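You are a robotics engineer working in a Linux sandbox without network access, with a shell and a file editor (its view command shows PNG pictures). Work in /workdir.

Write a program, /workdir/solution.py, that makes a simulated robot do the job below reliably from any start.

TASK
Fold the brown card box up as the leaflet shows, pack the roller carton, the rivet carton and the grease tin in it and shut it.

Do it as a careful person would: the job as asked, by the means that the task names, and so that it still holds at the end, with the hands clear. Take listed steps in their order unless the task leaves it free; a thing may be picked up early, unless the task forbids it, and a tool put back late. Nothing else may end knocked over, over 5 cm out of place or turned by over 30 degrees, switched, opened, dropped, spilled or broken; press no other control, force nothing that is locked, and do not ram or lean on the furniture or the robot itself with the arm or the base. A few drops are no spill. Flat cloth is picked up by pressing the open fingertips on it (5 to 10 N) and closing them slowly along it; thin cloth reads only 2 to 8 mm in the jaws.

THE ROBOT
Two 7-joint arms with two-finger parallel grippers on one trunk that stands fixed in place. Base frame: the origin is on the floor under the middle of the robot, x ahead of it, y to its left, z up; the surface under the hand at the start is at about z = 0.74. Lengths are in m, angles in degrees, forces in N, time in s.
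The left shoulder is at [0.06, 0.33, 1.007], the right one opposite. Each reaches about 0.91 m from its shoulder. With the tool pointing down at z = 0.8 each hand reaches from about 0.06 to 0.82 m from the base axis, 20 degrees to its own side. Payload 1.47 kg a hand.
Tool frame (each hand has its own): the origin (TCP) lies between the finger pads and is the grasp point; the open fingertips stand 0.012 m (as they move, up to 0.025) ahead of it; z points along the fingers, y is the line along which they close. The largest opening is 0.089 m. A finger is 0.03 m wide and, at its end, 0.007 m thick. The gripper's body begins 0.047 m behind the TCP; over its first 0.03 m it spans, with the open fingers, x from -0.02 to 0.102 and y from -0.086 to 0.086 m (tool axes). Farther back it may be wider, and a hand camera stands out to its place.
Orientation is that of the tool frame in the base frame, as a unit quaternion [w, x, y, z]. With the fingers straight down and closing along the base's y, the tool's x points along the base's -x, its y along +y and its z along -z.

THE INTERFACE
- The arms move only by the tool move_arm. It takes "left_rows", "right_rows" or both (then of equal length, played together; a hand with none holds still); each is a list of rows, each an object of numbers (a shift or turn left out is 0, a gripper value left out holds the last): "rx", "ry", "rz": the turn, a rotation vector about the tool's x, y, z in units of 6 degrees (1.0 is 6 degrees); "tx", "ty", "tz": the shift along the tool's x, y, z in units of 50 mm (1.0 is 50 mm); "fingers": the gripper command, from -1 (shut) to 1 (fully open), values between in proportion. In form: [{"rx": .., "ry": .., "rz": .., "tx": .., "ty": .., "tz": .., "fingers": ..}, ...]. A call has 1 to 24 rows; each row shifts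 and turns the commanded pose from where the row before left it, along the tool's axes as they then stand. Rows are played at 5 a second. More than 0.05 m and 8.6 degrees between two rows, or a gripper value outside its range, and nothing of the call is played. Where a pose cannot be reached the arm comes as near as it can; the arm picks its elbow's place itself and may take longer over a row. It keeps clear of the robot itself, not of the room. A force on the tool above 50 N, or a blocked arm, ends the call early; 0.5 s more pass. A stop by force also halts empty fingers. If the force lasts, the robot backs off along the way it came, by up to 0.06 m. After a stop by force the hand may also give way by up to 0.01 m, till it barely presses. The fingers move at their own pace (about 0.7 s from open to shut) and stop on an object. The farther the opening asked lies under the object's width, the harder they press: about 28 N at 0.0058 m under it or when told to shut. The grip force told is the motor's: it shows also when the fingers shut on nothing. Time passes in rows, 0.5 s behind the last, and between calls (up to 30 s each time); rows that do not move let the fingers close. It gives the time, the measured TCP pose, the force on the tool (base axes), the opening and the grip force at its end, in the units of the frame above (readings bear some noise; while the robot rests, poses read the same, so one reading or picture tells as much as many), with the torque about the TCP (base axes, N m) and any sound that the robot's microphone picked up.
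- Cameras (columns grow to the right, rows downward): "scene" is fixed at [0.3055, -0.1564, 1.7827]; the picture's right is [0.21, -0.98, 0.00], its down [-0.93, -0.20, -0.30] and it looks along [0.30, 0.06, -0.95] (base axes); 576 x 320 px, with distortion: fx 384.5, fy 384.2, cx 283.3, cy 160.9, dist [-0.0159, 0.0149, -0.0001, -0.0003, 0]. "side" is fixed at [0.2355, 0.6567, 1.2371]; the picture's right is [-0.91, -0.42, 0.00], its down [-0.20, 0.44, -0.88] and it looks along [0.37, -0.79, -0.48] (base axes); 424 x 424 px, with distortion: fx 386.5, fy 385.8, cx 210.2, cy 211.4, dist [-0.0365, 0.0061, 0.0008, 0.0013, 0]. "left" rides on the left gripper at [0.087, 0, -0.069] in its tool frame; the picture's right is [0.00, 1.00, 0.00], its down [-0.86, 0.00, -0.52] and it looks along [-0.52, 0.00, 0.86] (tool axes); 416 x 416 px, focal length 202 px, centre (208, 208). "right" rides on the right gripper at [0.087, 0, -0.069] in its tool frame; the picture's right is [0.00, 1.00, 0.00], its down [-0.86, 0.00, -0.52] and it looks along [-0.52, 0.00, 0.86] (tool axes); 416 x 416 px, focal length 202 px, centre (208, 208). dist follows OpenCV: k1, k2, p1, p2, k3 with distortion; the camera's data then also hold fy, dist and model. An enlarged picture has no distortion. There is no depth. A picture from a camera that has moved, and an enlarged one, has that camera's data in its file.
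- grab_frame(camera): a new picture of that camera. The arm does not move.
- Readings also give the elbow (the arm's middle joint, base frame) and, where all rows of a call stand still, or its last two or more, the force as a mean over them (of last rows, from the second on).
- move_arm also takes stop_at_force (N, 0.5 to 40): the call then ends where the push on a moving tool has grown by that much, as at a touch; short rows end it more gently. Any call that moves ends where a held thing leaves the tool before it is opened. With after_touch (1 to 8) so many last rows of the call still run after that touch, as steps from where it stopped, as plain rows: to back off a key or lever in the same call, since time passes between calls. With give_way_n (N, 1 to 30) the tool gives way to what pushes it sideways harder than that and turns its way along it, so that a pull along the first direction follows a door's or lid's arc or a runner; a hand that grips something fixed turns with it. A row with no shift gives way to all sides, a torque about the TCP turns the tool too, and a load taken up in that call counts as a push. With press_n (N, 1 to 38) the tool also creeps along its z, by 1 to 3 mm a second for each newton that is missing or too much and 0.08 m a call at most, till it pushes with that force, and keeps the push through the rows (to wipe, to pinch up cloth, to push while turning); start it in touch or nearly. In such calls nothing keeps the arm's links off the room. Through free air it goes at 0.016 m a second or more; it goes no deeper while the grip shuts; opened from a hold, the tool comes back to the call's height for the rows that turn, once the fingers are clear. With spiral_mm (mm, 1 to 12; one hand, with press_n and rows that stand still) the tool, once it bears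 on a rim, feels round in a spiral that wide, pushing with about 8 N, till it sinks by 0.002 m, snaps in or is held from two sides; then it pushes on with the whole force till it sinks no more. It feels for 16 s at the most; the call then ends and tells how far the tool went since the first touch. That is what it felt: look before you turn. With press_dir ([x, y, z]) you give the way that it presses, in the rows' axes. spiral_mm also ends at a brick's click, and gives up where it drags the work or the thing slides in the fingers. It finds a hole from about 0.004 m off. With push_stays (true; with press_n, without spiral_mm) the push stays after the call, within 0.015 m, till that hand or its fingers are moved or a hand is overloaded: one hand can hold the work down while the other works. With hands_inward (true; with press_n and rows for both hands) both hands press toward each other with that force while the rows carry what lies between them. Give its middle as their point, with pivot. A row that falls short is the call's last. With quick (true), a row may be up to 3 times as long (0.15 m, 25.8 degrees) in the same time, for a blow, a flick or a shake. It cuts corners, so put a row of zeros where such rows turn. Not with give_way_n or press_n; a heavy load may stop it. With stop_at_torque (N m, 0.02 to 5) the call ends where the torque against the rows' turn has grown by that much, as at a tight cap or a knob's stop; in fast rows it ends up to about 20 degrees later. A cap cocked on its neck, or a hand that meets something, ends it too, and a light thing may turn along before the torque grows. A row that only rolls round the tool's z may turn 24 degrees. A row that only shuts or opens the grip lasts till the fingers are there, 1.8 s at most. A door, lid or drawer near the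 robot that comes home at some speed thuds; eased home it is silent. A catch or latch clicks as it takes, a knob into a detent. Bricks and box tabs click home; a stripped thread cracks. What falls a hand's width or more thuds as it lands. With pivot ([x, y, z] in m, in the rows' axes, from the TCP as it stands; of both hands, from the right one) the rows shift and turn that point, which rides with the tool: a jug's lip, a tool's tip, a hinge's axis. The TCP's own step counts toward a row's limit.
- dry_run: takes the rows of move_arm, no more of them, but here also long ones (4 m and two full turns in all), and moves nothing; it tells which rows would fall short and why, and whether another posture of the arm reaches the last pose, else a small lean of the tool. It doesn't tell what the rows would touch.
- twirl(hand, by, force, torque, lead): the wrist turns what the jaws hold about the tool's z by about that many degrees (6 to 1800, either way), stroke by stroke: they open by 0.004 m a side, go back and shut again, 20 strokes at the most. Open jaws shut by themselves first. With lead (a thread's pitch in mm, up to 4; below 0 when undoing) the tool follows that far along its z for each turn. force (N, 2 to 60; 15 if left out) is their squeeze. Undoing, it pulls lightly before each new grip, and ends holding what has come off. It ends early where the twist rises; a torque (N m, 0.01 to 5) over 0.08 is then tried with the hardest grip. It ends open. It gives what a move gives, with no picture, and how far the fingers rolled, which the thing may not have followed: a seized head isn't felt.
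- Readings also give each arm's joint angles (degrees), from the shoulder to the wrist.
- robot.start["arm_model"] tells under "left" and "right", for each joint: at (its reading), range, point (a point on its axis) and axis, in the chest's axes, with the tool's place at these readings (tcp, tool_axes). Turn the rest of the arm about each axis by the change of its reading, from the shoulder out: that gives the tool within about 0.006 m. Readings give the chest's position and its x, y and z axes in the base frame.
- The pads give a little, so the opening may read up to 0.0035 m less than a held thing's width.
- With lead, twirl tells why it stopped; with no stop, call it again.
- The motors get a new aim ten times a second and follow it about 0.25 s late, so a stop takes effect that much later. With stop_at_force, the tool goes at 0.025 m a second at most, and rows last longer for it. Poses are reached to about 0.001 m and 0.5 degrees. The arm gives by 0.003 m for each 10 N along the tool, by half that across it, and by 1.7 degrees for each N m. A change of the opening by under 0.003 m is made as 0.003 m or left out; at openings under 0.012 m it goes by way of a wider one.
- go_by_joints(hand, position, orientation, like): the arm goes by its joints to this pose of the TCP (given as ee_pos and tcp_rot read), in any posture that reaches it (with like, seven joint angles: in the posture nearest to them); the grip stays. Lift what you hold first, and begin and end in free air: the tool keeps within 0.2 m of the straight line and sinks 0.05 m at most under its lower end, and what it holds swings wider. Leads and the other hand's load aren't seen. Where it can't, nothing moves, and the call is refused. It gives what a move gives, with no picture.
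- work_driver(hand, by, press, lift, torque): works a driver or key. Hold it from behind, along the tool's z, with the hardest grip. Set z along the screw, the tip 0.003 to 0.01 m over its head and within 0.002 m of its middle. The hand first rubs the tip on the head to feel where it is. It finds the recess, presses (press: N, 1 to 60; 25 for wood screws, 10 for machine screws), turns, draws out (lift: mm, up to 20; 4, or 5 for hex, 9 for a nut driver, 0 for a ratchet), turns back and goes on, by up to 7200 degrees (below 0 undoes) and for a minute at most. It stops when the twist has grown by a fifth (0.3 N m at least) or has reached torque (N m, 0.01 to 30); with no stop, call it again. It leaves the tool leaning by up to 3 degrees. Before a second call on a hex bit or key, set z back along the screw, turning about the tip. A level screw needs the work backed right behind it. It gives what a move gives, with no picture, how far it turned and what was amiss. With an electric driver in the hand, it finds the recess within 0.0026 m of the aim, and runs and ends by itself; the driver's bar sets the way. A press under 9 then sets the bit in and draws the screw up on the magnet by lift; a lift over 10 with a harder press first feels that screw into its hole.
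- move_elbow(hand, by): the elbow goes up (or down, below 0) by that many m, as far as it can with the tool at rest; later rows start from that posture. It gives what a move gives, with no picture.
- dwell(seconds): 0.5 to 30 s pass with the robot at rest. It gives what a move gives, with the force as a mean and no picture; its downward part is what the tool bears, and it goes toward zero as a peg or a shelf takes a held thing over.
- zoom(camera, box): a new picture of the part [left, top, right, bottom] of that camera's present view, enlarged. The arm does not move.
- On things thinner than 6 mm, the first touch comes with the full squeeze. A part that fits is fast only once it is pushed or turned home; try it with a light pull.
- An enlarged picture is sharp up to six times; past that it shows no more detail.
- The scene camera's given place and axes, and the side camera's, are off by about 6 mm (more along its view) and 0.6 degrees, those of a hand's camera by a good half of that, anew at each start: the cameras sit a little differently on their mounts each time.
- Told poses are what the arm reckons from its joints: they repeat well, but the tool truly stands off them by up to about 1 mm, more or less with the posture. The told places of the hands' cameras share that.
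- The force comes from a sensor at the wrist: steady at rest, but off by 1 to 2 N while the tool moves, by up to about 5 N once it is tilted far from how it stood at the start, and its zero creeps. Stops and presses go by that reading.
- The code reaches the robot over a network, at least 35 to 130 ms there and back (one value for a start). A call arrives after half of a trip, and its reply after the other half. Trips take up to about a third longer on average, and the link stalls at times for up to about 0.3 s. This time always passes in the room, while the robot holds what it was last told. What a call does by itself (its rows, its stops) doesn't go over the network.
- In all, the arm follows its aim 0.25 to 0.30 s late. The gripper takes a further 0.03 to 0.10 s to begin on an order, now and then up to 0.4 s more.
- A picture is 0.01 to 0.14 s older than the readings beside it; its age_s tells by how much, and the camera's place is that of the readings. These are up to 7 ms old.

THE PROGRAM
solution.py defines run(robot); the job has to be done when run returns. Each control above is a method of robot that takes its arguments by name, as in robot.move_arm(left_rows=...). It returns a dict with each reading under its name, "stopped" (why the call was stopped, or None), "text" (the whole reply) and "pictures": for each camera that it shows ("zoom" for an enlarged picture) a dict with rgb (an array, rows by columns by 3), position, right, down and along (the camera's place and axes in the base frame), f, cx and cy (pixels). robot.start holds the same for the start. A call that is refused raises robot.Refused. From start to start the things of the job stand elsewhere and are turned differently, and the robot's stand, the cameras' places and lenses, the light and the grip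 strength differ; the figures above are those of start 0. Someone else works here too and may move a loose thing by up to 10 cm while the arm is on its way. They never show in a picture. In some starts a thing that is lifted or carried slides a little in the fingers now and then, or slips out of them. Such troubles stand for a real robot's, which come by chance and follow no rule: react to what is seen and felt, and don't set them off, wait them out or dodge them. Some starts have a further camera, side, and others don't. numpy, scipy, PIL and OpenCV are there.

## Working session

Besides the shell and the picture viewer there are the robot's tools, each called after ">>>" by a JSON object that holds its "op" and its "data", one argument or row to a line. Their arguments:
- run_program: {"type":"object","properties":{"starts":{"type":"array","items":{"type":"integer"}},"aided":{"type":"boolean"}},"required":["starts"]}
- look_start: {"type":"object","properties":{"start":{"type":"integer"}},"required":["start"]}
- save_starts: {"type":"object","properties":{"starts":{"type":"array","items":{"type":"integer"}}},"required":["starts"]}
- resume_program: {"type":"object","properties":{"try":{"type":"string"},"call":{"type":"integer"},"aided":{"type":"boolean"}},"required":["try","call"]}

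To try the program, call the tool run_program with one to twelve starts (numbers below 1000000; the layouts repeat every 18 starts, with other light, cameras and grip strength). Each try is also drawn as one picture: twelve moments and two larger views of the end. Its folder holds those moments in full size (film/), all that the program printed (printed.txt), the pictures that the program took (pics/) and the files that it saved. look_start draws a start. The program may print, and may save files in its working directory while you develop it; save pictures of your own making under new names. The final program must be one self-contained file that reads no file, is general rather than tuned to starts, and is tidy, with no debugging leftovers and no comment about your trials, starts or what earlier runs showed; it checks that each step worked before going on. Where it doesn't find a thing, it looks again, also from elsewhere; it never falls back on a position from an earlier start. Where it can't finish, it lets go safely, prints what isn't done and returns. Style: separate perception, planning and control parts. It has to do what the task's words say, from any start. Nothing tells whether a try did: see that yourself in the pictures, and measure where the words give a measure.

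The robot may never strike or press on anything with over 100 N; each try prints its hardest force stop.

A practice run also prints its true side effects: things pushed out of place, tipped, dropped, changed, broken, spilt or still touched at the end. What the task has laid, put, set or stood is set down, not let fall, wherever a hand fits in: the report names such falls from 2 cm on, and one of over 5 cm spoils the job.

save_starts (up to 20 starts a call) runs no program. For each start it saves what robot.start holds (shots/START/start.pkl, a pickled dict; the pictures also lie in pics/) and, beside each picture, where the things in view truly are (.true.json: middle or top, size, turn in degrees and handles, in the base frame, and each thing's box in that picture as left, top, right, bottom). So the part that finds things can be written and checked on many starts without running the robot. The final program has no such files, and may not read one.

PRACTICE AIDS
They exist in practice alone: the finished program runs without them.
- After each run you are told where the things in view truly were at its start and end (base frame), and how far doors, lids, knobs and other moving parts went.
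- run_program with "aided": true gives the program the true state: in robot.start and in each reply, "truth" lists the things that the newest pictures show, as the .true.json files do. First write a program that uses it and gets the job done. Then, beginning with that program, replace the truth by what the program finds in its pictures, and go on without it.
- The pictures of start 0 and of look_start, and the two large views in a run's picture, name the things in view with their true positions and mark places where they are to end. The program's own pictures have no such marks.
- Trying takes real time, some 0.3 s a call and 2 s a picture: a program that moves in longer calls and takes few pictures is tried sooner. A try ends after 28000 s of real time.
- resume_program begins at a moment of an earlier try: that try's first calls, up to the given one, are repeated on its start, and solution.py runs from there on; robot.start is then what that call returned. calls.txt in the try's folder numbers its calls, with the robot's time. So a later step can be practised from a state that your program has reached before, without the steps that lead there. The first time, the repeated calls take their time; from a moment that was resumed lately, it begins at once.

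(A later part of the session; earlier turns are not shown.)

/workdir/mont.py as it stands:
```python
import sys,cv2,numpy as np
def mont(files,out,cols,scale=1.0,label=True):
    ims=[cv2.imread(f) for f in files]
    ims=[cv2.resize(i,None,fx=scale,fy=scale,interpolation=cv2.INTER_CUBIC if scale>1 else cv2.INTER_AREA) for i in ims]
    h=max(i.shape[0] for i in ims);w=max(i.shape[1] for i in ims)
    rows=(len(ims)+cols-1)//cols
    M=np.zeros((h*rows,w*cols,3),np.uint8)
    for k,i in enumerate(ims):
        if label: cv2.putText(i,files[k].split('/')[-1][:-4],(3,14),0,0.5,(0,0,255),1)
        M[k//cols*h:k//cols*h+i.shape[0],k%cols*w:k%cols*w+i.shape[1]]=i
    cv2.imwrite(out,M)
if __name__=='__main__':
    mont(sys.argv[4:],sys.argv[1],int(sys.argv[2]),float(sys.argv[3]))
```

```bash
cd /workdir && sed -n 860,1290p solution.py
```

```text
        self.aim[hand] = self.pose(hand)

    def calibrate(self, hand, error):
        """Notes by how much the hand truly stands off its told place."""
        self.aim[hand] = (self.aim[hand][0] + error - self.error[hand], self.aim[hand][1])
        self.error[hand] = error

    def force(self, hand):
        return np.array(self.reading[hand + '_contact_force']) - self.zero[hand]

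    def width(self, hand):
        return self.reading[hand + '_grip_width'] * 1000

    def tip(self, hand):
        p, R = self.pose(hand)
        return p + R.apply(Z) * tip_ahead(self.width(hand))

    def wait(self, seconds):
        self.reading = self.robot.dwell(seconds=seconds)

    def tare(self, hand):
        """Lets the hand come to rest in free air and takes the force read there as none."""
        self.wait(0.5)
        self.zero[hand] = np.array(self.reading[hand + '_contact_force'])

    def give(self, hand, force):
        """How far the arm yields to a force on its tool."""
        back = (SHOULDERS[hand] - self.pose(hand)[0]) * [1, 1, 0]
        reach = np.linalg.norm(back) / 1000
        axes = np.array([unit(back), np.cross(Z, unit(back)), Z])
        softness = np.array([[0.42, 0, -0.29], [0, 1.75 * reach, 0], [-0.29, 0, 1.27 * reach]])
        return axes.T @ softness @ axes @ force

    def _rows(self, hand, poses):
        (p0, R0), rows = self.aim[hand], []
        for p, R, width in poses:
            shift, turn = R0.inv().apply(p - p0) / 50, np.degrees((R0.inv() * R).as_rotvec()) / 6
            row = dict(zip(('tx', 'ty', 'tz', 'rx', 'ry', 'rz'), map(float, (*shift, *turn))))
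            if width is not None:
                row['fingers'] = float(np.clip(2 * width / OPEN - 1, -1, 1))
            rows.append(row)
            p0, R0 = p, R
        return rows

    def _divide(self, paths, step):
        """Cuts the paths into equally many rows, none longer than the step."""
        at, rows = {hand: self.aim[hand] for hand in paths}, {hand: [] for hand in paths}
        for poses in zip(*paths.values()):
            legs = {hand: (p - at[hand][0], (at[hand][1].inv() * R).as_rotvec(), width)
                    for hand, (p, R, width) in zip(paths, poses)}
            count = max(max(np.linalg.norm(shift) / step, np.degrees(np.linalg.norm(turn)) / 8)
                        for shift, turn, _ in legs.values())
            count = max(1, int(np.ceil(count - 1e-6)))
            for hand, (shift, turn, width) in legs.items():
                p, R = at[hand]
                rows[hand] += [(p + shift * share, R * Rot.from_rotvec(turn * share), width)
                               for share in np.arange(1, count + 1) / count]
                at[hand] = rows[hand][-1][:2]
        return rows

    def move(self, paths, step=40, carrying=False, **options):
        """Follows a path with each hand named. Tells whether stop_at_force ended it; any other stop is trouble."""
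        while all(paths.values()):
            paths = self._divide(paths, step)
            rows = {hand + '_rows': self._rows(hand, path[:24]) for hand, path in paths.items()}
            try:
                self.reading = self.robot.move_arm(**rows, **options)
            except self.robot.Refused as refusal:
                raise Trouble(f'a move was refused ({refusal})')
            stopped, text = self.reading['stopped'], self.reading['text']
            for hand, path in paths.items():
                self.aim[hand] = path[:24][-1][:2]
                if stopped or 'press_n' in options or f'{hand} hand out of reach' in text:
                    self.sync(hand)
            row = re.search(r'stopped in row (\d+)', text)
            emptied = bool(stopped) and 'left the tool' in text
            if carrying and (emptied or min(map(self.width, paths)) < 25):
                raise Trouble('it slipped out of the fingers')
            if stopped and not (emptied and row):
                for hand in HANDS:
                    self.sync(hand)
                if 'stop_at_force' in options:
                    return True
                raise Trouble(f'the arm was stopped ({stopped})')
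            paths = {hand: path[int(row[1]) - 1 if stopped else 24:] for hand, path in paths.items()}
        return False

    def shift(self, hand, by, width=None, **options):
        p, R = self.aim[hand]
        return self.move({hand: [(p + by, R, width)]}, **options)

    def grip(self, hand, *widths):
        self.move({hand: [self.aim[hand] + (width,) for width in widths]})

    def press(self, hand, path, way, force):
        """Follows the path while pushing the given way with the force."""
        self.move({hand: path}, press_n=float(force - self.zero[hand] @ way),
                  press_dir=self.aim[hand][1].inv().apply(way).tolist())

    def travel(self, hand, p, R, width=None):
        """Goes through free air by the joints, which keeps the posture from drifting."""
        if width is not None and abs(width - self.width(hand)) > 3:
            self.grip(hand, width)
        joints, (x, y, z, w) = self.chains[hand].posture(p, R), R.as_quat()
        position = (p - self.error[hand]) / 1000 + TABLE_TOP
        try:
            self.reading = self.robot.go_by_joints(hand=hand, position=position.tolist(), orientation=[w, x, y, z],
                                                   like=joints.tolist())
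        except self.robot.Refused as refusal:
            raise Trouble(f'the {hand} hand cannot get there ({refusal})')
        self.sync(hand)
        if self.reading['stopped']:
            raise Trouble(f'the {hand} hand was stopped on its way')


# ---------------------------------------------------------------------------------------------------------------------
# Control: looking, touching and moving things about
# ---------------------------------------------------------------------------------------------------------------------

class Worker:
    """The two hands, and what is known of the table, the box and the items. Points are in the box's frame."""

    def __init__(self, robot):
        self.robot, self.arms = robot, Arms(robot)
        self.mounts = {hand: np.zeros(8) for hand in HANDS}
        self.box, self.doubted, self.table = Box(MID_REACH, 0, 0), None, None
        self.items, self.fallen = {}, {}

    def look(self, hand):
        reply = self.robot.grab_frame(camera=hand)
        return View(hand, reply['pictures'][hand], self.mounts[hand])

    def look_from(self, x, ys, z, camera=None, opening=OPEN):
        """A picture with each hand, from places in the world. With no camera side given, they face each other."""
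        world, tips = Frame(0, 0), {hand: vec(x, y, z) for hand, y in zip(HANDS, ys)}
        for hand in sorted(HANDS, key=lambda hand: SIGN[hand] * (self.arms.tip(hand) - tips[OTHER[hand]])[1]):
            R = eased(hand, world, tips[hand], aslant(hand, 0) if camera is None else tool(camera))
            self.arms.travel(hand, *pose_in(world, tips[hand], R, opening))
        self.arms.wait(0.5)
        return [self.look(hand) for hand in HANDS]

    def look_at_box(self, height=220, opening=0):
        return self.look_from(self.box.x, self.box.y + vec(130, -250), height, None, opening)

    def look_around(self, x, ys):
        return self.look_from(x - 30, ys, 260, -X) + self.look_from(x - 10, ys, 240, X)

    def look_closely(self, hand, place):
        """Pictures of a place from all round."""
        self.stand_aside(OTHER[hand], place.y - 100 * SIGN[hand])
        views = []
        for camera, x, y in ((-X, -15, 100), (-X, -15, -100), (X, 0, -100), (X, -60, 0), (X, 0, 100)):
            over = self.table.gate(Frame(place.x + x, max(place.y + y, self.table.right)))
            self.arms.travel(hand, *pose_in(over, 160 * Z, eased(hand, over, 160 * Z, tool(camera))))
            self.arms.wait(0.5)
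            views.append(self.look(hand))
        return views

    def search_table(self):
        """Looks for the items from both ends of the table."""
        views = self.look_around(self.table.front + 170, (self.table.left - 170, self.table.right + 170))
        self.note_items(views, 560)

    def survey(self):
        """Finds the flat blank, the table and the items, and from the blank how the cameras sit on the hands."""
        views = [View(hand, self.robot.start['pictures'][hand], self.mounts[hand]) for hand in HANDS]
        for _ in range(4):
            self.box = search_box(views[-2:], self.box, 300, 45)
            views += self.look_around(self.box.x, self.box.y + vec(150, -250)) + self.look_at_box()
            self.box = fit_box(views, search_box(views[-2:], self.box, 140, 30), {'x': 50, 'y': 50, 'yaw': 20}, True)[0]
            if shows(views, self.box) and not any(refutes(view, self.box) for view in views):
                break
            views = views[-2:]
        else:
            raise Trouble('the flat blank is not to be seen')
        for view in views[-2:]:
            self.mounts[view.hand] = view.mount
            self.arms.calibrate(view.hand, vec(*view.mount[6:], 0))
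        self.table = Table(views, self.box)
        self.note_items(views[2:], 560)

    def note_items(self, views, reach):
        """Looks for each item where it was last seen, then within reach of there."""
        for name, item in ITEMS.items():
            last = self.items.get(name)
            found = last and find_item(views, item, self.under(name), 12, known=True)
            found = found or find_item(views, item, (last or self.box).origin * (1, 1, 0), reach if last else 560)
            if found and name not in self.fallen:
                self.items[name] = found

    def update(self, box):
        """Notes the box's new state; what is packed goes with it."""
        for name, frame in self.items.items():
            if packed(self.box, name, frame):
                x, y, _ = box.world(self.box.local(frame.origin))
                self.items[name] = Frame(x, y, frame.yaw + box.yaw - self.box.yaw, frame.z)
        self.box = box

    def under(self, name):
        """The point below the item's middle on which it rests."""
        frame = self.items[name]
        return vec(frame.x, frame.y, max(frame.z, 3 * packed(self.box, name, frame)))

    def watch(self, guesses=(), creases=(), **lookout):
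        """Takes both hands away and sees how the box and the items lie."""
        self.withdraw()
        views = self.look_at_box(**lookout)
        self.update(track_box(views, [*guesses, self.box], creases))
        if not shows(views, self.box):
            views += self.look_from(self.box.x - 40, self.box.y + vec(170, -210), 280, None, 0)
            self.update(track_box(views[2:], [self.box, *guesses], creases))
        self.note_items(views, 130)

    def glance(self, hand):
        """Makes sure that the box has not been moved while the hand was on its way.

        Once the view from above has cleared up a doubt about a place, that doubt is not raised again.
        """
        view = self.look(hand)
        if refutes(view, self.box) and not (self.doubted and self.doubted.distance(self.box) < 4):
            found = fit_box([view], search_box([view], self.box, 140, 30), {'x': 20, 'y': 20, 'yaw': 6})[0]
            if found.distance(self.box) > 10 and shows([view], found):
                self.doubted = self.box
                raise Trouble('the box seems to have been moved')

    def at(self, hand):
        return self.box.local(self.arms.tip(hand))

    def felt(self, hand):
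        return self.arms.force(hand) @ self.box.axes

    def go(self, hand, tips, R, **options):
        return self.arms.move({hand: [pose_in(self.box, tip, R) for tip in tips]}, **options)

    def rise(self, hand, height=110):
        """Goes straight up, after easing off whatever the hand leans on."""
        p, (aim, R) = self.arms.pose(hand)[0], self.arms.aim[hand]
        if np.linalg.norm(aim - p) > 3:
            self.arms.move({hand: [(p + Z, R, None)]}, step=8)
        if self.at(hand)[2] < height - 2:
            self.arms.shift(hand, (height - self.at(hand)[2]) * Z)

    def withdraw(self):
        for hand in sorted(HANDS, key=lambda hand: self.arms.force(hand)[2]):
            self.rise(hand, 120)
            beyond = self.arms.tip(hand)[0] - self.table.open_to if self.table else 0
            if beyond > 10:
                self.arms.shift(hand, -beyond * X)

    def stand_aside(self, hand, *ys):
        """Keeps an idle hand well away from where the other one is going to be."""
        y = SIGN[hand] * (max(SIGN[hand] * np.array(ys)) + 210)
        if SIGN[hand] * (y - self.arms.tip(hand)[1]) > 10:
            self.arms.shift(hand, (y - self.arms.tip(hand)[1]) * Y)

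    def hover(self, hand, x, y, R, height=110):
        self.rise(hand, height)
        self.arms.travel(hand, *pose_in(self.box, (x, y, height), R))
        self.arms.tare(hand)

    def descend(self, hand, pose, above=30):
        """Goes straight down to the pose, the last stretch by feel."""
        p, R, width = pose
        self.arms.move({hand: [(p + above * Z, R, width)]}, step=25)
        if self.arms.move({hand: [pose]}, step=5, stop_at_force=6):
            raise Trouble('something is in the way')

    def touch_down(self, hand, x, y, R, z, beyond=8):
        """Lowers the shut fingers on a face at height z. Tells whether they met it."""
        self.glance(hand)
        self.descend(hand, pose_in(self.box, (x, y, z + 7 - lowest(R)), R), 22)
        touched = self.go(hand, [(x, y, z - beyond - lowest(R))], R, stop_at_force=2.5, step=2)
        self.glance(hand)
        return touched

    def bear(self, hand, force):
        """Leans on what the fingers touch till that pushes back with the force."""
        self.arms.shift(hand, -self.arms.give(hand, self.box.axes @ force), step=5)

    def hold(self, hand, x, y, lean, down, against=0 * X, top=3):
        """Pins the card to the table, ready for a push from the side."""
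        R = aslant(hand, lean)
        self.hover(hand, x, y, R)
        if not self.touch_down(hand, x, y, R, top):
            raise Trouble('the holding hand felt nothing')
        force = against + down * Z
        self.bear(hand, force)
        missing = 1 - self.felt(hand)[2] / down
        if abs(missing) > 0.12:
            self.bear(hand, force * np.clip(missing, -0.4, 0.4))

    def floor_spot(self):
        """Where a finger can press on the box's floor: on that itself or, once it is filled, on the item nearest."""
        tops = [self.box.local(frame.origin) + (3 + ITEMS[name].height) * Z
                for name, frame in self.items.items() if packed(self.box, name, frame)]
        spot = vec(0, 75 if self.box.folds['front wall'] < 10 else 20, 3)
        nearest = min(tops, key=lambda top: np.linalg.norm(top - spot), default=spot)
        return nearest if np.linalg.norm((nearest - spot)[:2]) < 60 else spot

    def drag(self, goal):
        """Slides the box toward the goal under a finger of each hand. The card lags, so the fingers go farther."""
        spots = {'left': self.floor_spot(), 'right': vec(0, -278, 3)}
        farthest = max(np.linalg.norm(goal.world(spot) - self.box.world(spot)) for spot in spots.values())
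        expected = self.box.towards(goal, min(1, 110 / farthest))
        end = self.box.towards(expected, 1.25)
        turns = {hand: eased(hand, self.box, spots[hand] + 110 * Z, aslant(hand, 10)) for hand in HANDS}
        for hand in HANDS:
            self.hover(hand, *spots[hand][:2], turns[hand])
        for hand in HANDS:
            if not self.touch_down(hand, *spots[hand][:2], turns[hand], spots[hand][2]):
                raise Trouble('the fingers felt no card')
            spots[hand] = self.at(hand) - self.arms.give(hand, 9 * Z) @ self.box.axes
        self.arms.move({hand: [pose_in(frame, spots[hand], turns[hand]) for frame in (self.box, end)]
                        for hand in HANDS}, step=5)
        self.arms.move({hand: [(self.arms.pose(hand)[0] + rise * Z, self.arms.aim[hand][1], None) for rise in (3, 115)]
                        for hand in HANDS})
        self.update(self.box.moved_to(expected))

    def take(self, name, grip):
        """Looks at the item from above and grips it."""
        hand, item, last = grip.hand, ITEMS[name], self.items[name]
        self.arms.travel(hand, *grip.pose(self.table.gate(grip.frame), 100)[:2], grip.opening)
        self.arms.move({hand: [grip.pose(grip.frame, 100)]}, step=25)
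        self.arms.tare(hand)
        view = self.look(hand)
        seen = find_item([view], item, self.under(name), 130, known=True) or fills_place(view, item, last) and last
        if not seen:
            del self.items[name]
            raise Trouble(f'the {name} is not where it was')
        turn = 0 if item.round else wrap(seen.yaw - last.yaw, 180)
        self.items[name] = seen
        if seen.distance(grip.frame) > 10 or abs(turn) > 10:
            raise Trouble(f'the {name} has been moved')
        grip.frame, floor = Frame(seen.x, seen.y, grip.frame.yaw + turn), self.under(name)[2]
        self.descend(hand, grip.pose(grip.frame, floor), 28)
        self.arms.grip(hand, grip.span + 5, 0, 0, 0)
        if abs(self.arms.width(hand) - grip.span) > 4:
            self.arms.grip(hand, grip.opening)
            raise Trouble(f'the grip on the {name} missed')
        del self.items[name]

    def bring(self, grip, start, frame, floor, via=()):
        """Takes what is held over the box's walls and lowers it till it stands. Tells whether that is on the floor."""
        arms, hand = self.arms, grip.hand
        way = [grip.pose(place, 68) for place in (start, *map(self.table.gate, (start, *via, frame)), frame)]
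        arms.move({hand: way}, step=15, carrying=True)
        if not arms.move({hand: [grip.pose(frame, floor + 22)]}, step=5, carrying=True, stop_at_force=5):
            arms.move({hand: [grip.pose(frame, floor - 3)]}, step=2, carrying=True, stop_at_force=2.5)
        return arms.pose(hand)[0][2] < grip.pose(frame, floor + 13)[0][2]

    def carry(self, name, grip, target, floor, via=()):
        """Carries the item to the target; if something is in the way there, it goes back."""
        hand, start, turn = grip.hand, self.under(name)[2], self.items[name].yaw - grip.frame.yaw
        self.stand_aside(OTHER[hand], grip.frame.y, target.y)
        try:
            self.take(name, grip)
            arrived = self.bring(grip, grip.frame, target, floor, via)
            if not arrived:
                self.bring(grip, target, grip.frame, start)
            place = target if arrived else grip.frame
            self.items[name] = Frame(place.x, place.y, place.yaw + turn)
            if not arrived:
                raise Trouble(f'something lies where the {name} should go')
        finally:
            if name not in self.items:
                self.fallen[name] = Frame(*self.arms.tip(hand)[:2])
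            self.release(hand, grip.span)

    def release(self, hand, span):
        """Opens the fingers, but only once what they hold rests on something."""
        if abs(self.arms.width(hand) - span) < 5:
            if self.at(hand)[2] > 25:
                self.arms.shift(hand, (4 - self.at(hand)[2]) * Z, step=4, stop_at_force=3)
            self.arms.grip(hand, span + 8)

    def topple(self, hand, path):
        """Sets a fingertip on the first point of a path, given in the world, and draws it along, pressing lightly."""
        start = self.box.local(path[0])
        R = eased(hand, self.box, start, tool(X))
        self.hover(hand, *start[:2], R, start[2] + 70)
        if self.touch_down(hand, *start[:2], R, start[2] + 4, 14):
            touch = self.at(hand) - Z
            self.go(hand, [touch + self.box.local(point) - start for point in path], R, step=4, stop_at_force=15)

    def retrieve(self, name):
        """Finds an item that got away, and tips it over if it does not lie flat."""
        item = ITEMS[name]
        for _ in range(4):
            hand, others = nearer_hand(self.fallen[name]), [(ITEMS[other], at) for other, at in self.items.items()]
            views = self.look_closely(hand, self.fallen[name])
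            pose = find_fallen(views, item, self.fallen[name], self.table, self.box, others)
            if pose is None:
                break
            axes, middle = pose
            self.fallen[name] = frame = Frame(*middle[:2], heading(axes[:, 0]), max(0, middle[2] - item.height / 2))
            if axes[2, 2] > cosd(25):
                self.items[name] = find_item(views, item, frame.origin, 12) or frame
                break
            self.topple(hand, plan_topple(name, axes, middle, self.table, self.box, self.items))
            self.watch()
        del self.fallen[name]

    def set_aside(self, name, goal, needs):
        known = self.table, self.box, self.items
        grip, _ = plan_grip(name, *known, lengthwise=True)
        self.carry(name, grip, plan_aside(name, grip, *known, goal, needs), 0)

    def make_room(self, coming):
        """Moves the box, and any item in its way, till the first of the coming needs is met."""
        for _ in range(8):
            for name in list(self.fallen):
                self.retrieve(name)
            if len(self.items) < len(ITEMS):
                self.search_table()
            goal, in_the_way = plan_place(self.table, self.box, self.items, coming)
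            if in_the_way:
                self.set_aside(in_the_way[0], goal, coming[0])
            elif goal and (goal.distance(self.box) > 4 or abs(self.box.yaw) > 2):
                self.drag(goal)
            else:
                return
            self.watch()
        raise Trouble('the box will not slide to where it can be worked on')


# ---------------------------------------------------------------------------------------------------------------------
# Control: the steps of the job
# ---------------------------------------------------------------------------------------------------------------------

ATTEMPTS = 8
```

```bash
cd /workdir && sed -n 1290,1700p solution.py
```

```text
class Step:
    """One step: what it needs, how it is done, and the folds that it should leave."""

    name, needs, result, lookout = '', None, {}, {}

    def done(self, worker):
        raise NotImplementedError

    def do(self, worker):
        raise NotImplementedError


class Bend(Step):
    """One finger lifts a flat panel by friction on its edge and bends it far over, as the crease springs back by 2/5.

    The other hand pins the card beside the crease.
    """

    hand, stages = 'right', (0, 20, 38, 50)

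    def __init__(self, panel, hinge, length, push, bend, rest, least):
        self.name, self.panel, self.out = f'fold the {panel}', panel, PANELS[panel].out
        self.hinge, self.length, self.push = vec(*hinge, 0), length, push
        self.edge, self.radius = self.hinge + length * self.out, length
        self.bend, self.result, self.least = bend, {panel: rest}, least

    def turn(self, angle):
        """The finger's orientation while the panel stands at the angle."""
        return aslant('right', np.interp(angle, [60, 110], [10, 22])) if self.out[0] else tool(X)

    def done(self, worker):
        return worker.box.folds[self.panel] >= self.least

    def do(self, worker):
        angle = worker.box.folds[self.panel]
        if angle < 16:
            self.lift(worker)
            angle = 28
        else:
            worker.hover(self.hand, *self.behind(angle - 8, 8)[:2], self.turn(angle - 8))
            self.pin(worker)
        self.sweep(worker, angle - 8, self.bend + 5 * (angle > 0.8 * self.least))

    def pin(self, worker):
        x, y, lean = self.pinned
        worker.hold(OTHER[self.hand], x, y, lean, 28, -8 * self.out)

    def lift(self, worker):
        arms, hand, out, axes = worker.arms, self.hand, self.out, worker.box.axes
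        R = leant(self.turn(0), -out, 3)
        x, y, _ = self.edge + 14 * out
        worker.hover(hand, x, y, R)
        on_top = worker.touch_down(hand, x, y, R, 0, 4)
        self.pin(worker)
        if on_top:
            worker.bear(hand, 5 * Z + 2 * out)
        else:
            arms.shift(hand, 2 * Z)
        arms.shift(hand, -7 * axes @ out, step=3)
        arms.press(hand, [arms.aim[hand] + (None,)] * 4, -axes @ out, self.push)
        for begin, end in zip(self.stages, self.stages[1:]):
            p, aim = arms.aim[hand]
            angles = np.linspace(begin, end, min(24, int(np.radians(end - begin) * self.radius / 1.2) + 1) + 1)[1:]
            arc = [(p + self.radius * axes @ (spoke(out, angle) - spoke(out, begin)), aim, None) for angle in angles]
            arms.press(hand, arc, -axes @ spoke(out, 1.1 * begin), self.push)
            if worker.felt(hand) @ spoke(out, end) < 0.3 * self.push:
                raise Trouble('the finger slipped off the edge')
        arms.shift(hand, axes @ (0.7 * self.radius * out + 12 * Z), step=8)
        arms.wait(0.5)
        arms.sync(hand)

    def behind(self, angle, clear=0):
        depth = np.interp(angle, [90, 135], [25, 14])
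        return behind(self.hinge + Panel.HALF * Z, self.out, angle, self.length, self.turn(angle), depth, clear)

    def sweep(self, worker, first, last):
        def pose(angle, clear=0, up=0):
            return pose_in(worker.box, self.behind(angle, clear) + up * Z, self.turn(angle))

        arms, hand = worker.arms, self.hand
        arms.move({hand: [pose(first, 8, 30), pose(first, 8)]}, step=20)
        arms.move({hand: [pose(angle) for angle in np.linspace(first + 8, last, int((last - first) / 7) + 1)]}, step=8)
        for _ in range(3):
            arms.wait(2)
            arms.shift(hand, 0.9 * np.clip(pose(last)[0] - arms.pose(hand)[0], -6, 6))
        arms.wait(6)
        end = 0.4 * last
        arms.move({hand: [pose(angle) for angle in np.linspace(last, end, 7)[1:]] + [pose(end, 8), pose(end, 8, 70)]},
                  step=20)


class Side(Bend):
    def __init__(self, side, sx):
        super().__init__(f'{side} side', (86.6 * sx, -25), 53, 14, 153, 91, 86)
        self.result |= {f'{side} front ear': -22, f'{side} back ear': -22}
        self.pinned = -12 * sx, -19, 25
        self.needs = Needs([(-12 * sx, 95)], [(139 * sx, -72), (50 * sx, -126)], block((90 * sx, 180 * sx), (-55, 5)),
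                           [(210, -25)] if sx > 0 else [], None if sx > 0 else self.edge[:2].tolist())


class Wing(Bend):
    def __init__(self, side, sx):
        super().__init__(f'{side} wing', (82 * sx, -250), 44.5, 15, 163, 96, 90.5)
        self.pinned = -15 * sx, -244, 25
        self.needs = Needs([(-15 * sx, -130)], [(127 * sx, -297), (50 * sx, -351)],
                           block((90 * sx, 165 * sx), (-280, -220)),
                           [(196, -250)] if sx > 0 else [], None if sx > 0 else self.edge[:2].tolist())


class Flap(Bend):
    def __init__(self):
        super().__init__('flap', (0, -317.5), 45, 15, 130, 76, 68)
        self.pinned = 0, -200, 18
        self.needs = Needs([(0, -116)], [(0, -362), (0, -300)], block((-25, 25), (-395, -320)), [(0, -390)])


class WallTop(Bend):
    """The upper crease of the front wall is broken while that lies flat; a light push makes it give first."""

    hand, stages = 'left', (0, 15, 30, 42, 58)

    def __init__(self):
        super().__init__('wall top', (0, 144.6), 56, 9, 160, 90, 78)
        self.edge, self.radius, self.pinned = vec(46, 204.5, 0), 62, (14, -40, 25)
        self.needs = Needs([(46, 205), (0, 110)], [(14, -154)], block((-25, 70), (150, 236)), [(46, 232)])


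class Ears(Step):
    """A finger turns both ears at one end far into the box, while the other hand pins its floor."""

    def __init__(self, end, hand):
        self.name, self.hand, self.sy = f'fold the {end} ears', hand, SIGN[hand]
        self.result = {f'{side} {end} ear': 89 for side in ('far', 'near')}
        wrists = {hand: [(x, y * self.sy) for x in (125, -125) for y in (60, 190)], OTHER[hand]: [(0, -146 * self.sy)]}
        room = block((-155, 155), (30 * self.sy, 160 * self.sy))
        self.needs = Needs(**wrists, room=room, spots=[(224, 130 * self.sy)])

    def done(self, worker):
        return all(worker.box.folds[ear] > 65 for ear in self.result)

    def do(self, worker):
        worker.hold(OTHER[self.hand], 0, -45 * self.sy, 22, 14)
        for ear, sx in zip(self.result, (1, -1)):
            if worker.box.folds[ear] < 75:
                self.turn_in(worker, sx, min(worker.box.folds[ear], -22) - 10)
        if self.hand == 'right':
            for sx in (-1, 1):
                self.square(worker, sx)

    def turn_in(self, worker, sx, first, last=153):
        hand, sy, R = self.hand, self.sy, tool(X, self.sy * Y, 13)
        shape = R.apply(FINGERTIPS)

        def tip(angle, clear=0, up=0):
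            along, outside = vec(-sx * sind(angle), sy * cosd(angle), 0), vec(sx * cosd(angle), sy * sind(angle), 0)
            contact = vec(86.6 * sx, 88.3 * sy, 7 + up - lowest(R)) + 44 * along + (Panel.HALF + clear) * outside
            return contact - shape[np.argmin(shape @ outside)] * [1, 1, 0]

        worker.hover(hand, *tip(first, 9)[:2], R, 85)
        worker.descend(hand, pose_in(worker.box, tip(first, 9), R), 50)
        worker.go(hand, [tip(angle) for angle in np.linspace(first, last, 21)], R, step=15)
        worker.arms.wait(6)
        back = [tip(angle) for angle in np.linspace(last, 80, 7)[1:]]
        worker.go(hand, back + [tip(80, 6), tip(80, 6, 75)], R, step=20)

    def square(self, worker, sx):
        """Pushes a side upright again, which the ears have drawn outward."""
        R = tool(Y)
        worker.hover(self.hand, 120 * sx, -50, R, 85)
        worker.go(self.hand, [(120 * sx, -50, 35)], R, step=20)
        worker.go(self.hand, [(99.8 * sx, -50, 35)], R, step=6)
        worker.go(self.hand, [(112 * sx, -50, 35), (112 * sx, -50, 85)], R, step=15)


class Crease(Step):
    """A hand pinches the upright panel at the end of a flat wall and swings the wall up, which breaks its crease."""

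    def swing(self, worker, hand, pose, peak, rest):
        arms = worker.arms
        arms.travel(hand, *pose(0, 40, 75))
        arms.tare(hand)
        worker.glance(hand)
        self.pin(worker)
        if arms.move({hand: [pose(0, 40, 35), pose(0, 40)]}, step=5, stop_at_force=6):
            raise Trouble('the fingers met the card')
        try:
            arms.move({hand: [pose(0, width) for width in (30, 20, 10, 0, 0, 0)]})
            if not 1.5 < arms.width(hand) < 7:
                raise Trouble('the fingers did not get the card')
            arms.move({hand: [pose(angle, 0) for angle in np.linspace(0, peak, 13)[1:]]}, step=self.pace)
            arms.wait(4)
            arms.move({hand: [pose(angle, 0) for angle in np.linspace(peak, rest, 5)[1:]]}, step=1.5 * self.pace)
            arms.move({hand: [pose(rest, width) for width in (15, 30, 40, 40)]})
        finally:
            arms.grip(hand, 40)
        arms.move({hand: [pose(rest, 40, 55)]}, step=20)


class FrontCrease(Crease):
    name, result, pace = 'crease the front wall', {'front wall': 24, 'wall top': 81}, 4
    needs = Needs([(0, 125), (0, -20)], [(14, -200)], block((-90, 90), (90, 175)))

    def done(self, worker):
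        return worker.box.folds['front wall'] > 14

    def pin(self, worker):
        worker.hold('right', 14, -40, 25, 20)

    def do(self, worker):
        def pose(angle, width, back=0):
            R, root = tool(X, -Y, 4 + 0.55 * angle), vec(0, 91.7, 1.5) + 53.5 * spoke(Y, angle)
            return pose_in(worker.box, root + R.apply(-Z) * (28 + back), R, width)

        self.swing(worker, 'left', pose, 48, 27)


class FrontWall(Step):
    """One finger raises the front wall, the other rolls the inner wall over the ears, and a pinch latches its tabs."""

    name, result = 'roll the front wall', {'front wall': 90, 'wall top': 84, 'inner wall': 96}
    needs = Needs([(0, 240), (0, 75)], [(14, -154)], block((-90, 90), (90, 185)))
    latched = False

    def done(self, worker):
        return self.latched and worker.box.folds['front wall'] > 80

    def do(self, worker):
        arms, hand, R = worker.arms, 'left', tool(X, Y, 28)

        def pushing(angle, clear=0, up=0):
            finger = np.minimum(FINGERTIPS, [99, 0, 99])
            tip = behind(vec(0, 91.7, 1.5), Y, angle, 56, R, 15, clear, finger)
            return pose_in(worker.box, tip + up * Z, R, OPEN, -OPEN / 2)

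        def jaws(lean, width, z):
            return pose_in(worker.box, (0, 93.9, z), tool(X, Y, lean), width, -width / 2)

        first = min(worker.box.folds['front wall'], 70) - 6
        arms.travel(hand, *pushing(first, 10, 95))
        arms.tare(hand)
        worker.glance(hand)
        worker.hold('right', 14, -40, 25, 24)
        worker.descend(hand, pushing(first, 10), 50)
        arms.move({hand: [pushing(angle) for angle in np.linspace(first + 7, 88.5, 8)]}, step=6)
        try:
            arms.move({hand: [jaws(28, width, 42) for width in (80, 70, 60, 52, 46, 42, 42)]}, step=5)
            arms.move({hand: [jaws(20, 42, 39), jaws(12, 42, 35), jaws(5, 41, 28), jaws(0, 38, 22)]}, step=5)
            arms.move({hand: [jaws(0, 34, 18), jaws(0, 30, 18), jaws(0, 30, 6)]}, step=5)
            for attempt in range(12):
                if attempt % 3 == 2:
                    arms.move({hand: [jaws(0, 30, 6)] * 2})
                arms.move({hand: [jaws(0, max(9, arms.width(hand) - 9), 6)[:2] + (0,)] * 5})
                self.latched = arms.width(hand) < 11
                if self.latched:
                    break
                arms.wait(4)
        finally:
            arms.grip(hand, max(30, arms.width(hand)))


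class Pack(Step):
    """The box is first put where it can be shut, so that it need not be moved with the items in it."""

    lookout, limits, laid, tries = {'opening': OPEN}, TUCKS, False, 0
    needs = Needs([(-37, 133), (0, 210), (0, 0)], [(0, -465), (0, 0)], block((-120, 120), (-120, 120)),
                  [(-100, 90), (-100, -90)])

    def __init__(self, item):
        self.name, self.item = f'pack the {item}', item

    def done(self, worker):
        frame = worker.items.get(self.item)
        return self.laid and frame is not None and packed(worker.box, self.item, frame, self.limits)

    def do(self, worker):
        if self.item not in worker.items:
            raise Trouble('it is not to be seen')
        known = worker.table, worker.box, worker.items
        grip, slack = plan_grip(self.item, *known)
        inside, self.tries = packed(worker.box, self.item, worker.items[self.item]), self.tries + 1
        if slack < 0 < plan_grip(self.item, *known, lengthwise=True)[1]:
            worker.set_aside(self.item, worker.box, self.needs)
        elif inside and (slack < 0 or self.tries >= ATTEMPTS):
            self.laid, self.limits = True, WALLS
        else:
            via = [] if inside else [plan_entry(worker.box, grip.frame)]
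            worker.carry(self.item, grip, plan_berth(self.item, grip, *known), 3, via)
            self.laid = True


def pin_packed(worker):
    x, y, top = worker.floor_spot()
    worker.hold('left', x, y, 22, 9, top=top)


class BackCrease(Crease):
    name, result, pace = 'crease the back wall', {'back wall': 10}, 10
    needs = Needs([(-33, 133)], [(0, -374), (0, -50)], block((-85, 85), (-360, -90)), [(-88, 90), (-88, -90)])

    def done(self, worker):
        return worker.box.folds['back wall'] > 5

    def pin(self, worker):
        pin_packed(worker)

    def do(self, worker):
        def pose(angle, width, back=0):
            R, root = tool(X, Y, 0.85 * angle - 12), vec(0, -91.7, 1.5) + 225.8 * spoke(-Y, angle)
            return pose_in(worker.box, root + R.apply(-Z) * (18 + back), R, width)

        self.swing(worker, 'right', pose, 55, 16)


class Shut(Step):
    """The right finger swings the lid over; the left one backs the box, then tucks the flap in."""

    name, result = 'shut the lid', {'back wall': 88, 'lid': 92, 'flap': 88}
    needs = Needs([(-33, 133), (0, 205)], [(0, -459), (0, -50)], block((-45, 45), (-385, 135)),
                  [(-88, 90), (-88, -90)])
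    lookout, flush = {'height': 290}, False

    def done(self, worker):
        folds = worker.box.folds
        return self.flush and folds['back wall'] > 82 and folds['back wall'] + folds['lid'] > 176

    def do(self, worker):
        arms, tucked = worker.arms, worker.box.folds['back wall'] + worker.box.folds['lid'] > 168
        if tucked:
            arms.travel('right', *lid_pose(worker.box, 155))
            arms.tare('right')
            self.swing(worker, 166, step=12)
        else:
            self.tuck(worker)
        self.swing(worker, 173, 177, 179, 181, 183, step=3, stop_at_force=12 if tucked else 6)
        self.flush = worker.at('right')[2] < 59
        arms.wait(12)
        arms.shift('right', 60 * Z, step=5)

    def swing(self, worker, *angles, **options):
        worker.arms.move({'right': [lid_pose(worker.box, angle) for angle in angles]}, **options)

    def tuck(self, worker):
        arms, box, R = worker.arms, worker.box, aslant('left', 22)

        def guide(*points, **options):
            corner = R.apply(FINGERTIPS)[:, 1].min()
            worker.go('left', [(0, y - corner, z - lowest(R)) for y, z in points], R, **options)

        _, y, z = box.corners('lid')[1]
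        first = max(7, np.degrees(np.arctan2(z, -91.7 - y)) - 6)
        p, under, _ = lid_pose(box, first, 28)
        arms.travel('right', p + max(140 - p[2], 40) * Z, under, 0)
        arms.tare('right')
        worker.glance('right')
        pin_packed(worker)
        arms.move({'right': [lid_pose(box, first, 28), lid_pose(box, first)]}, step=20)
        self.swing(worker, *np.linspace(first, 112, 13)[1:], step=12)
        arms.wait(4)
        worker.rise('left', 76)
        guide((104, 70), (104, 35), (94, 35), step=12)
        self.swing(worker, 120, 128, 136, 144, 152, 159, step=8)
        guide((101, 35), (101, 60), (77, 60), step=6)
        self.swing(worker, 163, 166, 169, step=4)
        guide((110, 62), (170, 110), step=12)


# ---------------------------------------------------------------------------------------------------------------------
# The job
# ---------------------------------------------------------------------------------------------------------------------

def job_steps():
    """The leaflet's steps. Those of packing come twice, so that all items are checked once the last one is in."""
    packing = [Pack(item) for item in ITEMS]
    return [Side('far', 1), Side('near', -1), Ears('front', 'left'), Ears('back', 'right'),
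            WallTop(), FrontCrease(), FrontWall(), Wing('far', 1), Wing('near', -1), Flap(),
            *packing, *packing, BackCrease(), Shut()]


def carry_out(worker, step, coming):
    """Works on the step till the pictures show it done."""
    for _ in range(ATTEMPTS):
        if step.done(worker):
            return
        try:
            worker.make_room(coming)
            step.do(worker)
        except Trouble as trouble:
            print(f'{step.name}: {trouble}')
        worker.watch([worker.box.having(step.result)], step.result, **step.lookout)
    if not step.done(worker):
        raise Trouble(f'{ATTEMPTS} attempts failed')


def run(robot):
    worker, steps = Worker(robot), job_steps()
    try:
        worker.survey()
        while steps:
            carry_out(worker, steps[0], [step.needs for step in steps])
            steps.pop(0)
        print('The box is folded, packed and shut.')
    except Trouble as trouble:
        print(f'Stopped: {trouble}. Not done: {", ".join(dict.fromkeys(step.name for step in steps))}.')
        with suppress(Trouble):
            worker.withdraw()
```

View /workdir/runs/064_start250/film.png

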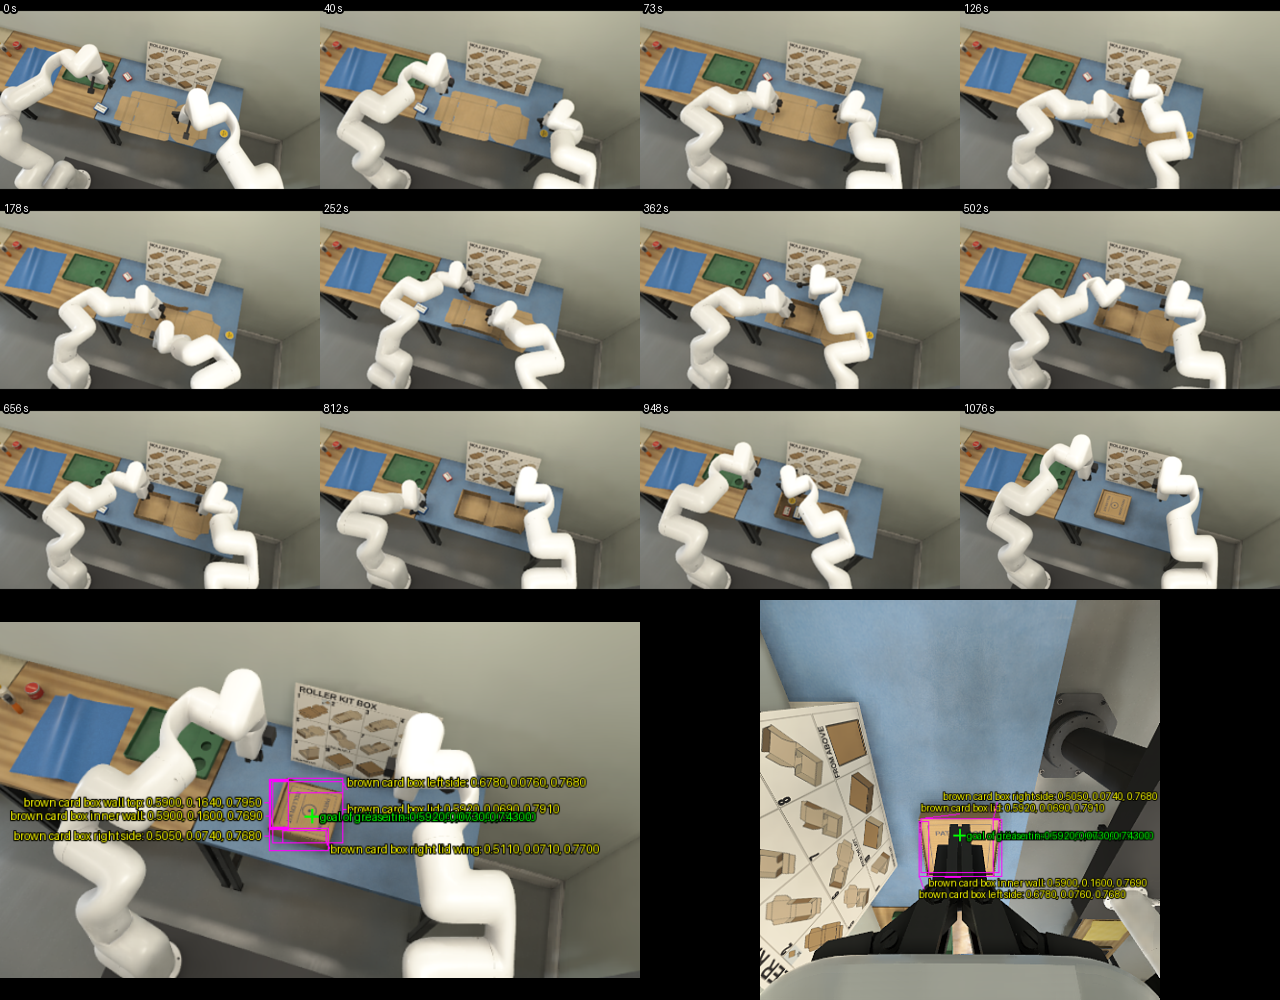

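```bash
cd /workdir; for r in 063_start246 064_start249; do echo == $r; ls runs/$r; cat runs/$r/printed.txt; sed -n 14,60p runs/$r/calls.txt | cut -c1-200; done
```

```text
== 063_start246
calls.txt
film
film.png
pics
printed.txt
solution.py
fold the far side: it slipped out of the fingers
The box is folded, packed and shut.
14 28.9 s go_by_joints
15 30.1 s dwell
16 30.2 s grab_frame
17 30.3 s grab_frame
18 40.4 s move_arm
19 41.9 s go_by_joints
20 42.8 s move_arm
21 43.9 s dwell
22 44.0 s grab_frame
23 45.6 s move_arm
24 47.5 s move_arm
25 49.3 s move_arm
26 53.2 s move_arm
27 54.3 s move_arm
28 55.1 s move_arm
29 56.1 s go_by_joints
30 58.9 s go_by_joints
31 60.1 s dwell
32 60.2 s grab_frame
33 60.3 s grab_frame
34 68.6 s go_by_joints
35 69.7 s dwell
36 69.8 s grab_frame
37 71.4 s go_by_joints
38 72.6 s dwell
39 72.7 s grab_frame
40 77.1 s go_by_joints
41 78.4 s dwell
42 78.6 s grab_frame
43 80.7 s go_by_joints
44 81.8 s dwell
45 82.0 s grab_frame
46 83.8 s go_by_joints
47 84.9 s dwell
48 85.1 s grab_frame
49 94.0 s go_by_joints
50 95.2 s dwell
51 96.5 s go_by_joints
52 97.6 s dwell
53 97.8 s grab_frame
54 99.3 s move_arm
55 101.0 s move_arm
56 102.8 s move_arm
57 103.0 s grab_frame
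58 103.1 s grab_frame
59 104.6 s move_arm
60 106.3 s move_arm
== 064_start249
calls.txt
film
film.png
pics
printed.txt
solution.py
fold the far side: it slipped out of the fingers
The box is folded, packed and shut.
14 27.9 s go_by_joints
15 29.0 s dwell
16 29.0 s grab_frame
17 29.1 s grab_frame
18 37.7 s move_arm
19 41.5 s go_by_joints
20 42.3 s move_arm
21 43.3 s dwell
22 43.4 s grab_frame
23 44.9 s move_arm
24 46.6 s move_arm
25 48.4 s move_arm
26 51.8 s move_arm
27 52.2 s move_arm
28 53.2 s move_arm
29 54.1 s go_by_joints
30 57.0 s go_by_joints
31 58.0 s dwell
32 58.0 s grab_frame
33 58.1 s grab_frame
34 61.7 s go_by_joints
35 62.7 s dwell
36 62.8 s grab_frame
37 70.0 s go_by_joints
38 71.1 s dwell
39 71.1 s grab_frame
40 75.4 s go_by_joints
41 76.4 s dwell
42 76.5 s grab_frame
43 77.7 s go_by_joints
44 78.8 s dwell
45 78.8 s grab_frame
46 80.7 s go_by_joints
47 81.8 s dwell
48 81.8 s grab_frame
49 89.0 s go_by_joints
50 90.0 s dwell
51 91.3 s go_by_joints
52 92.3 s dwell
53 92.4 s grab_frame
54 93.8 s move_arm
55 95.4 s move_arm
56 97.1 s move_arm
57 97.1 s grab_frame
58 97.2 s grab_frame
59 98.6 s move_arm
60 100.2 s move_arm
```

```bash
cd /workdir && ls runs/001* runs/002* 2>/dev/null | head -40; ls runs/*/pics/*zoom* 2>/dev/null | head -10; ls *.png v/*.png | head -40
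```

```text
runs/002_start0:
calls.txt
film
film.png
pics
printed.txt
solution.py
runs/002_start0/pics/004_zoom.json
runs/002_start0/pics/004_zoom.png
runs/002_start0/pics/005_zoom.json
runs/002_start0/pics/005_zoom.png
runs/002_start0/pics/006_zoom.json
runs/002_start0/pics/006_zoom.png
runs/002_start0/pics/007_zoom.json
runs/002_start0/pics/007_zoom.png
runs/002_start0/pics/008_zoom.json
runs/002_start0/pics/008_zoom.png
v/a.png
v/b.png
v/lay.png
v/m.png
v/o.png
v/o2.pngls: cannot access '*.png': No such file or directory
```

```bash
cd /workdir && python3 mont.py v/leaf.png 3 0.8 runs/002_start0/pics/00[4-8]_zoom.png; python3 -c "
from PIL import Image; print(Image.open('v/leaf.png').size)"
```

```text
(1383, 512)
```

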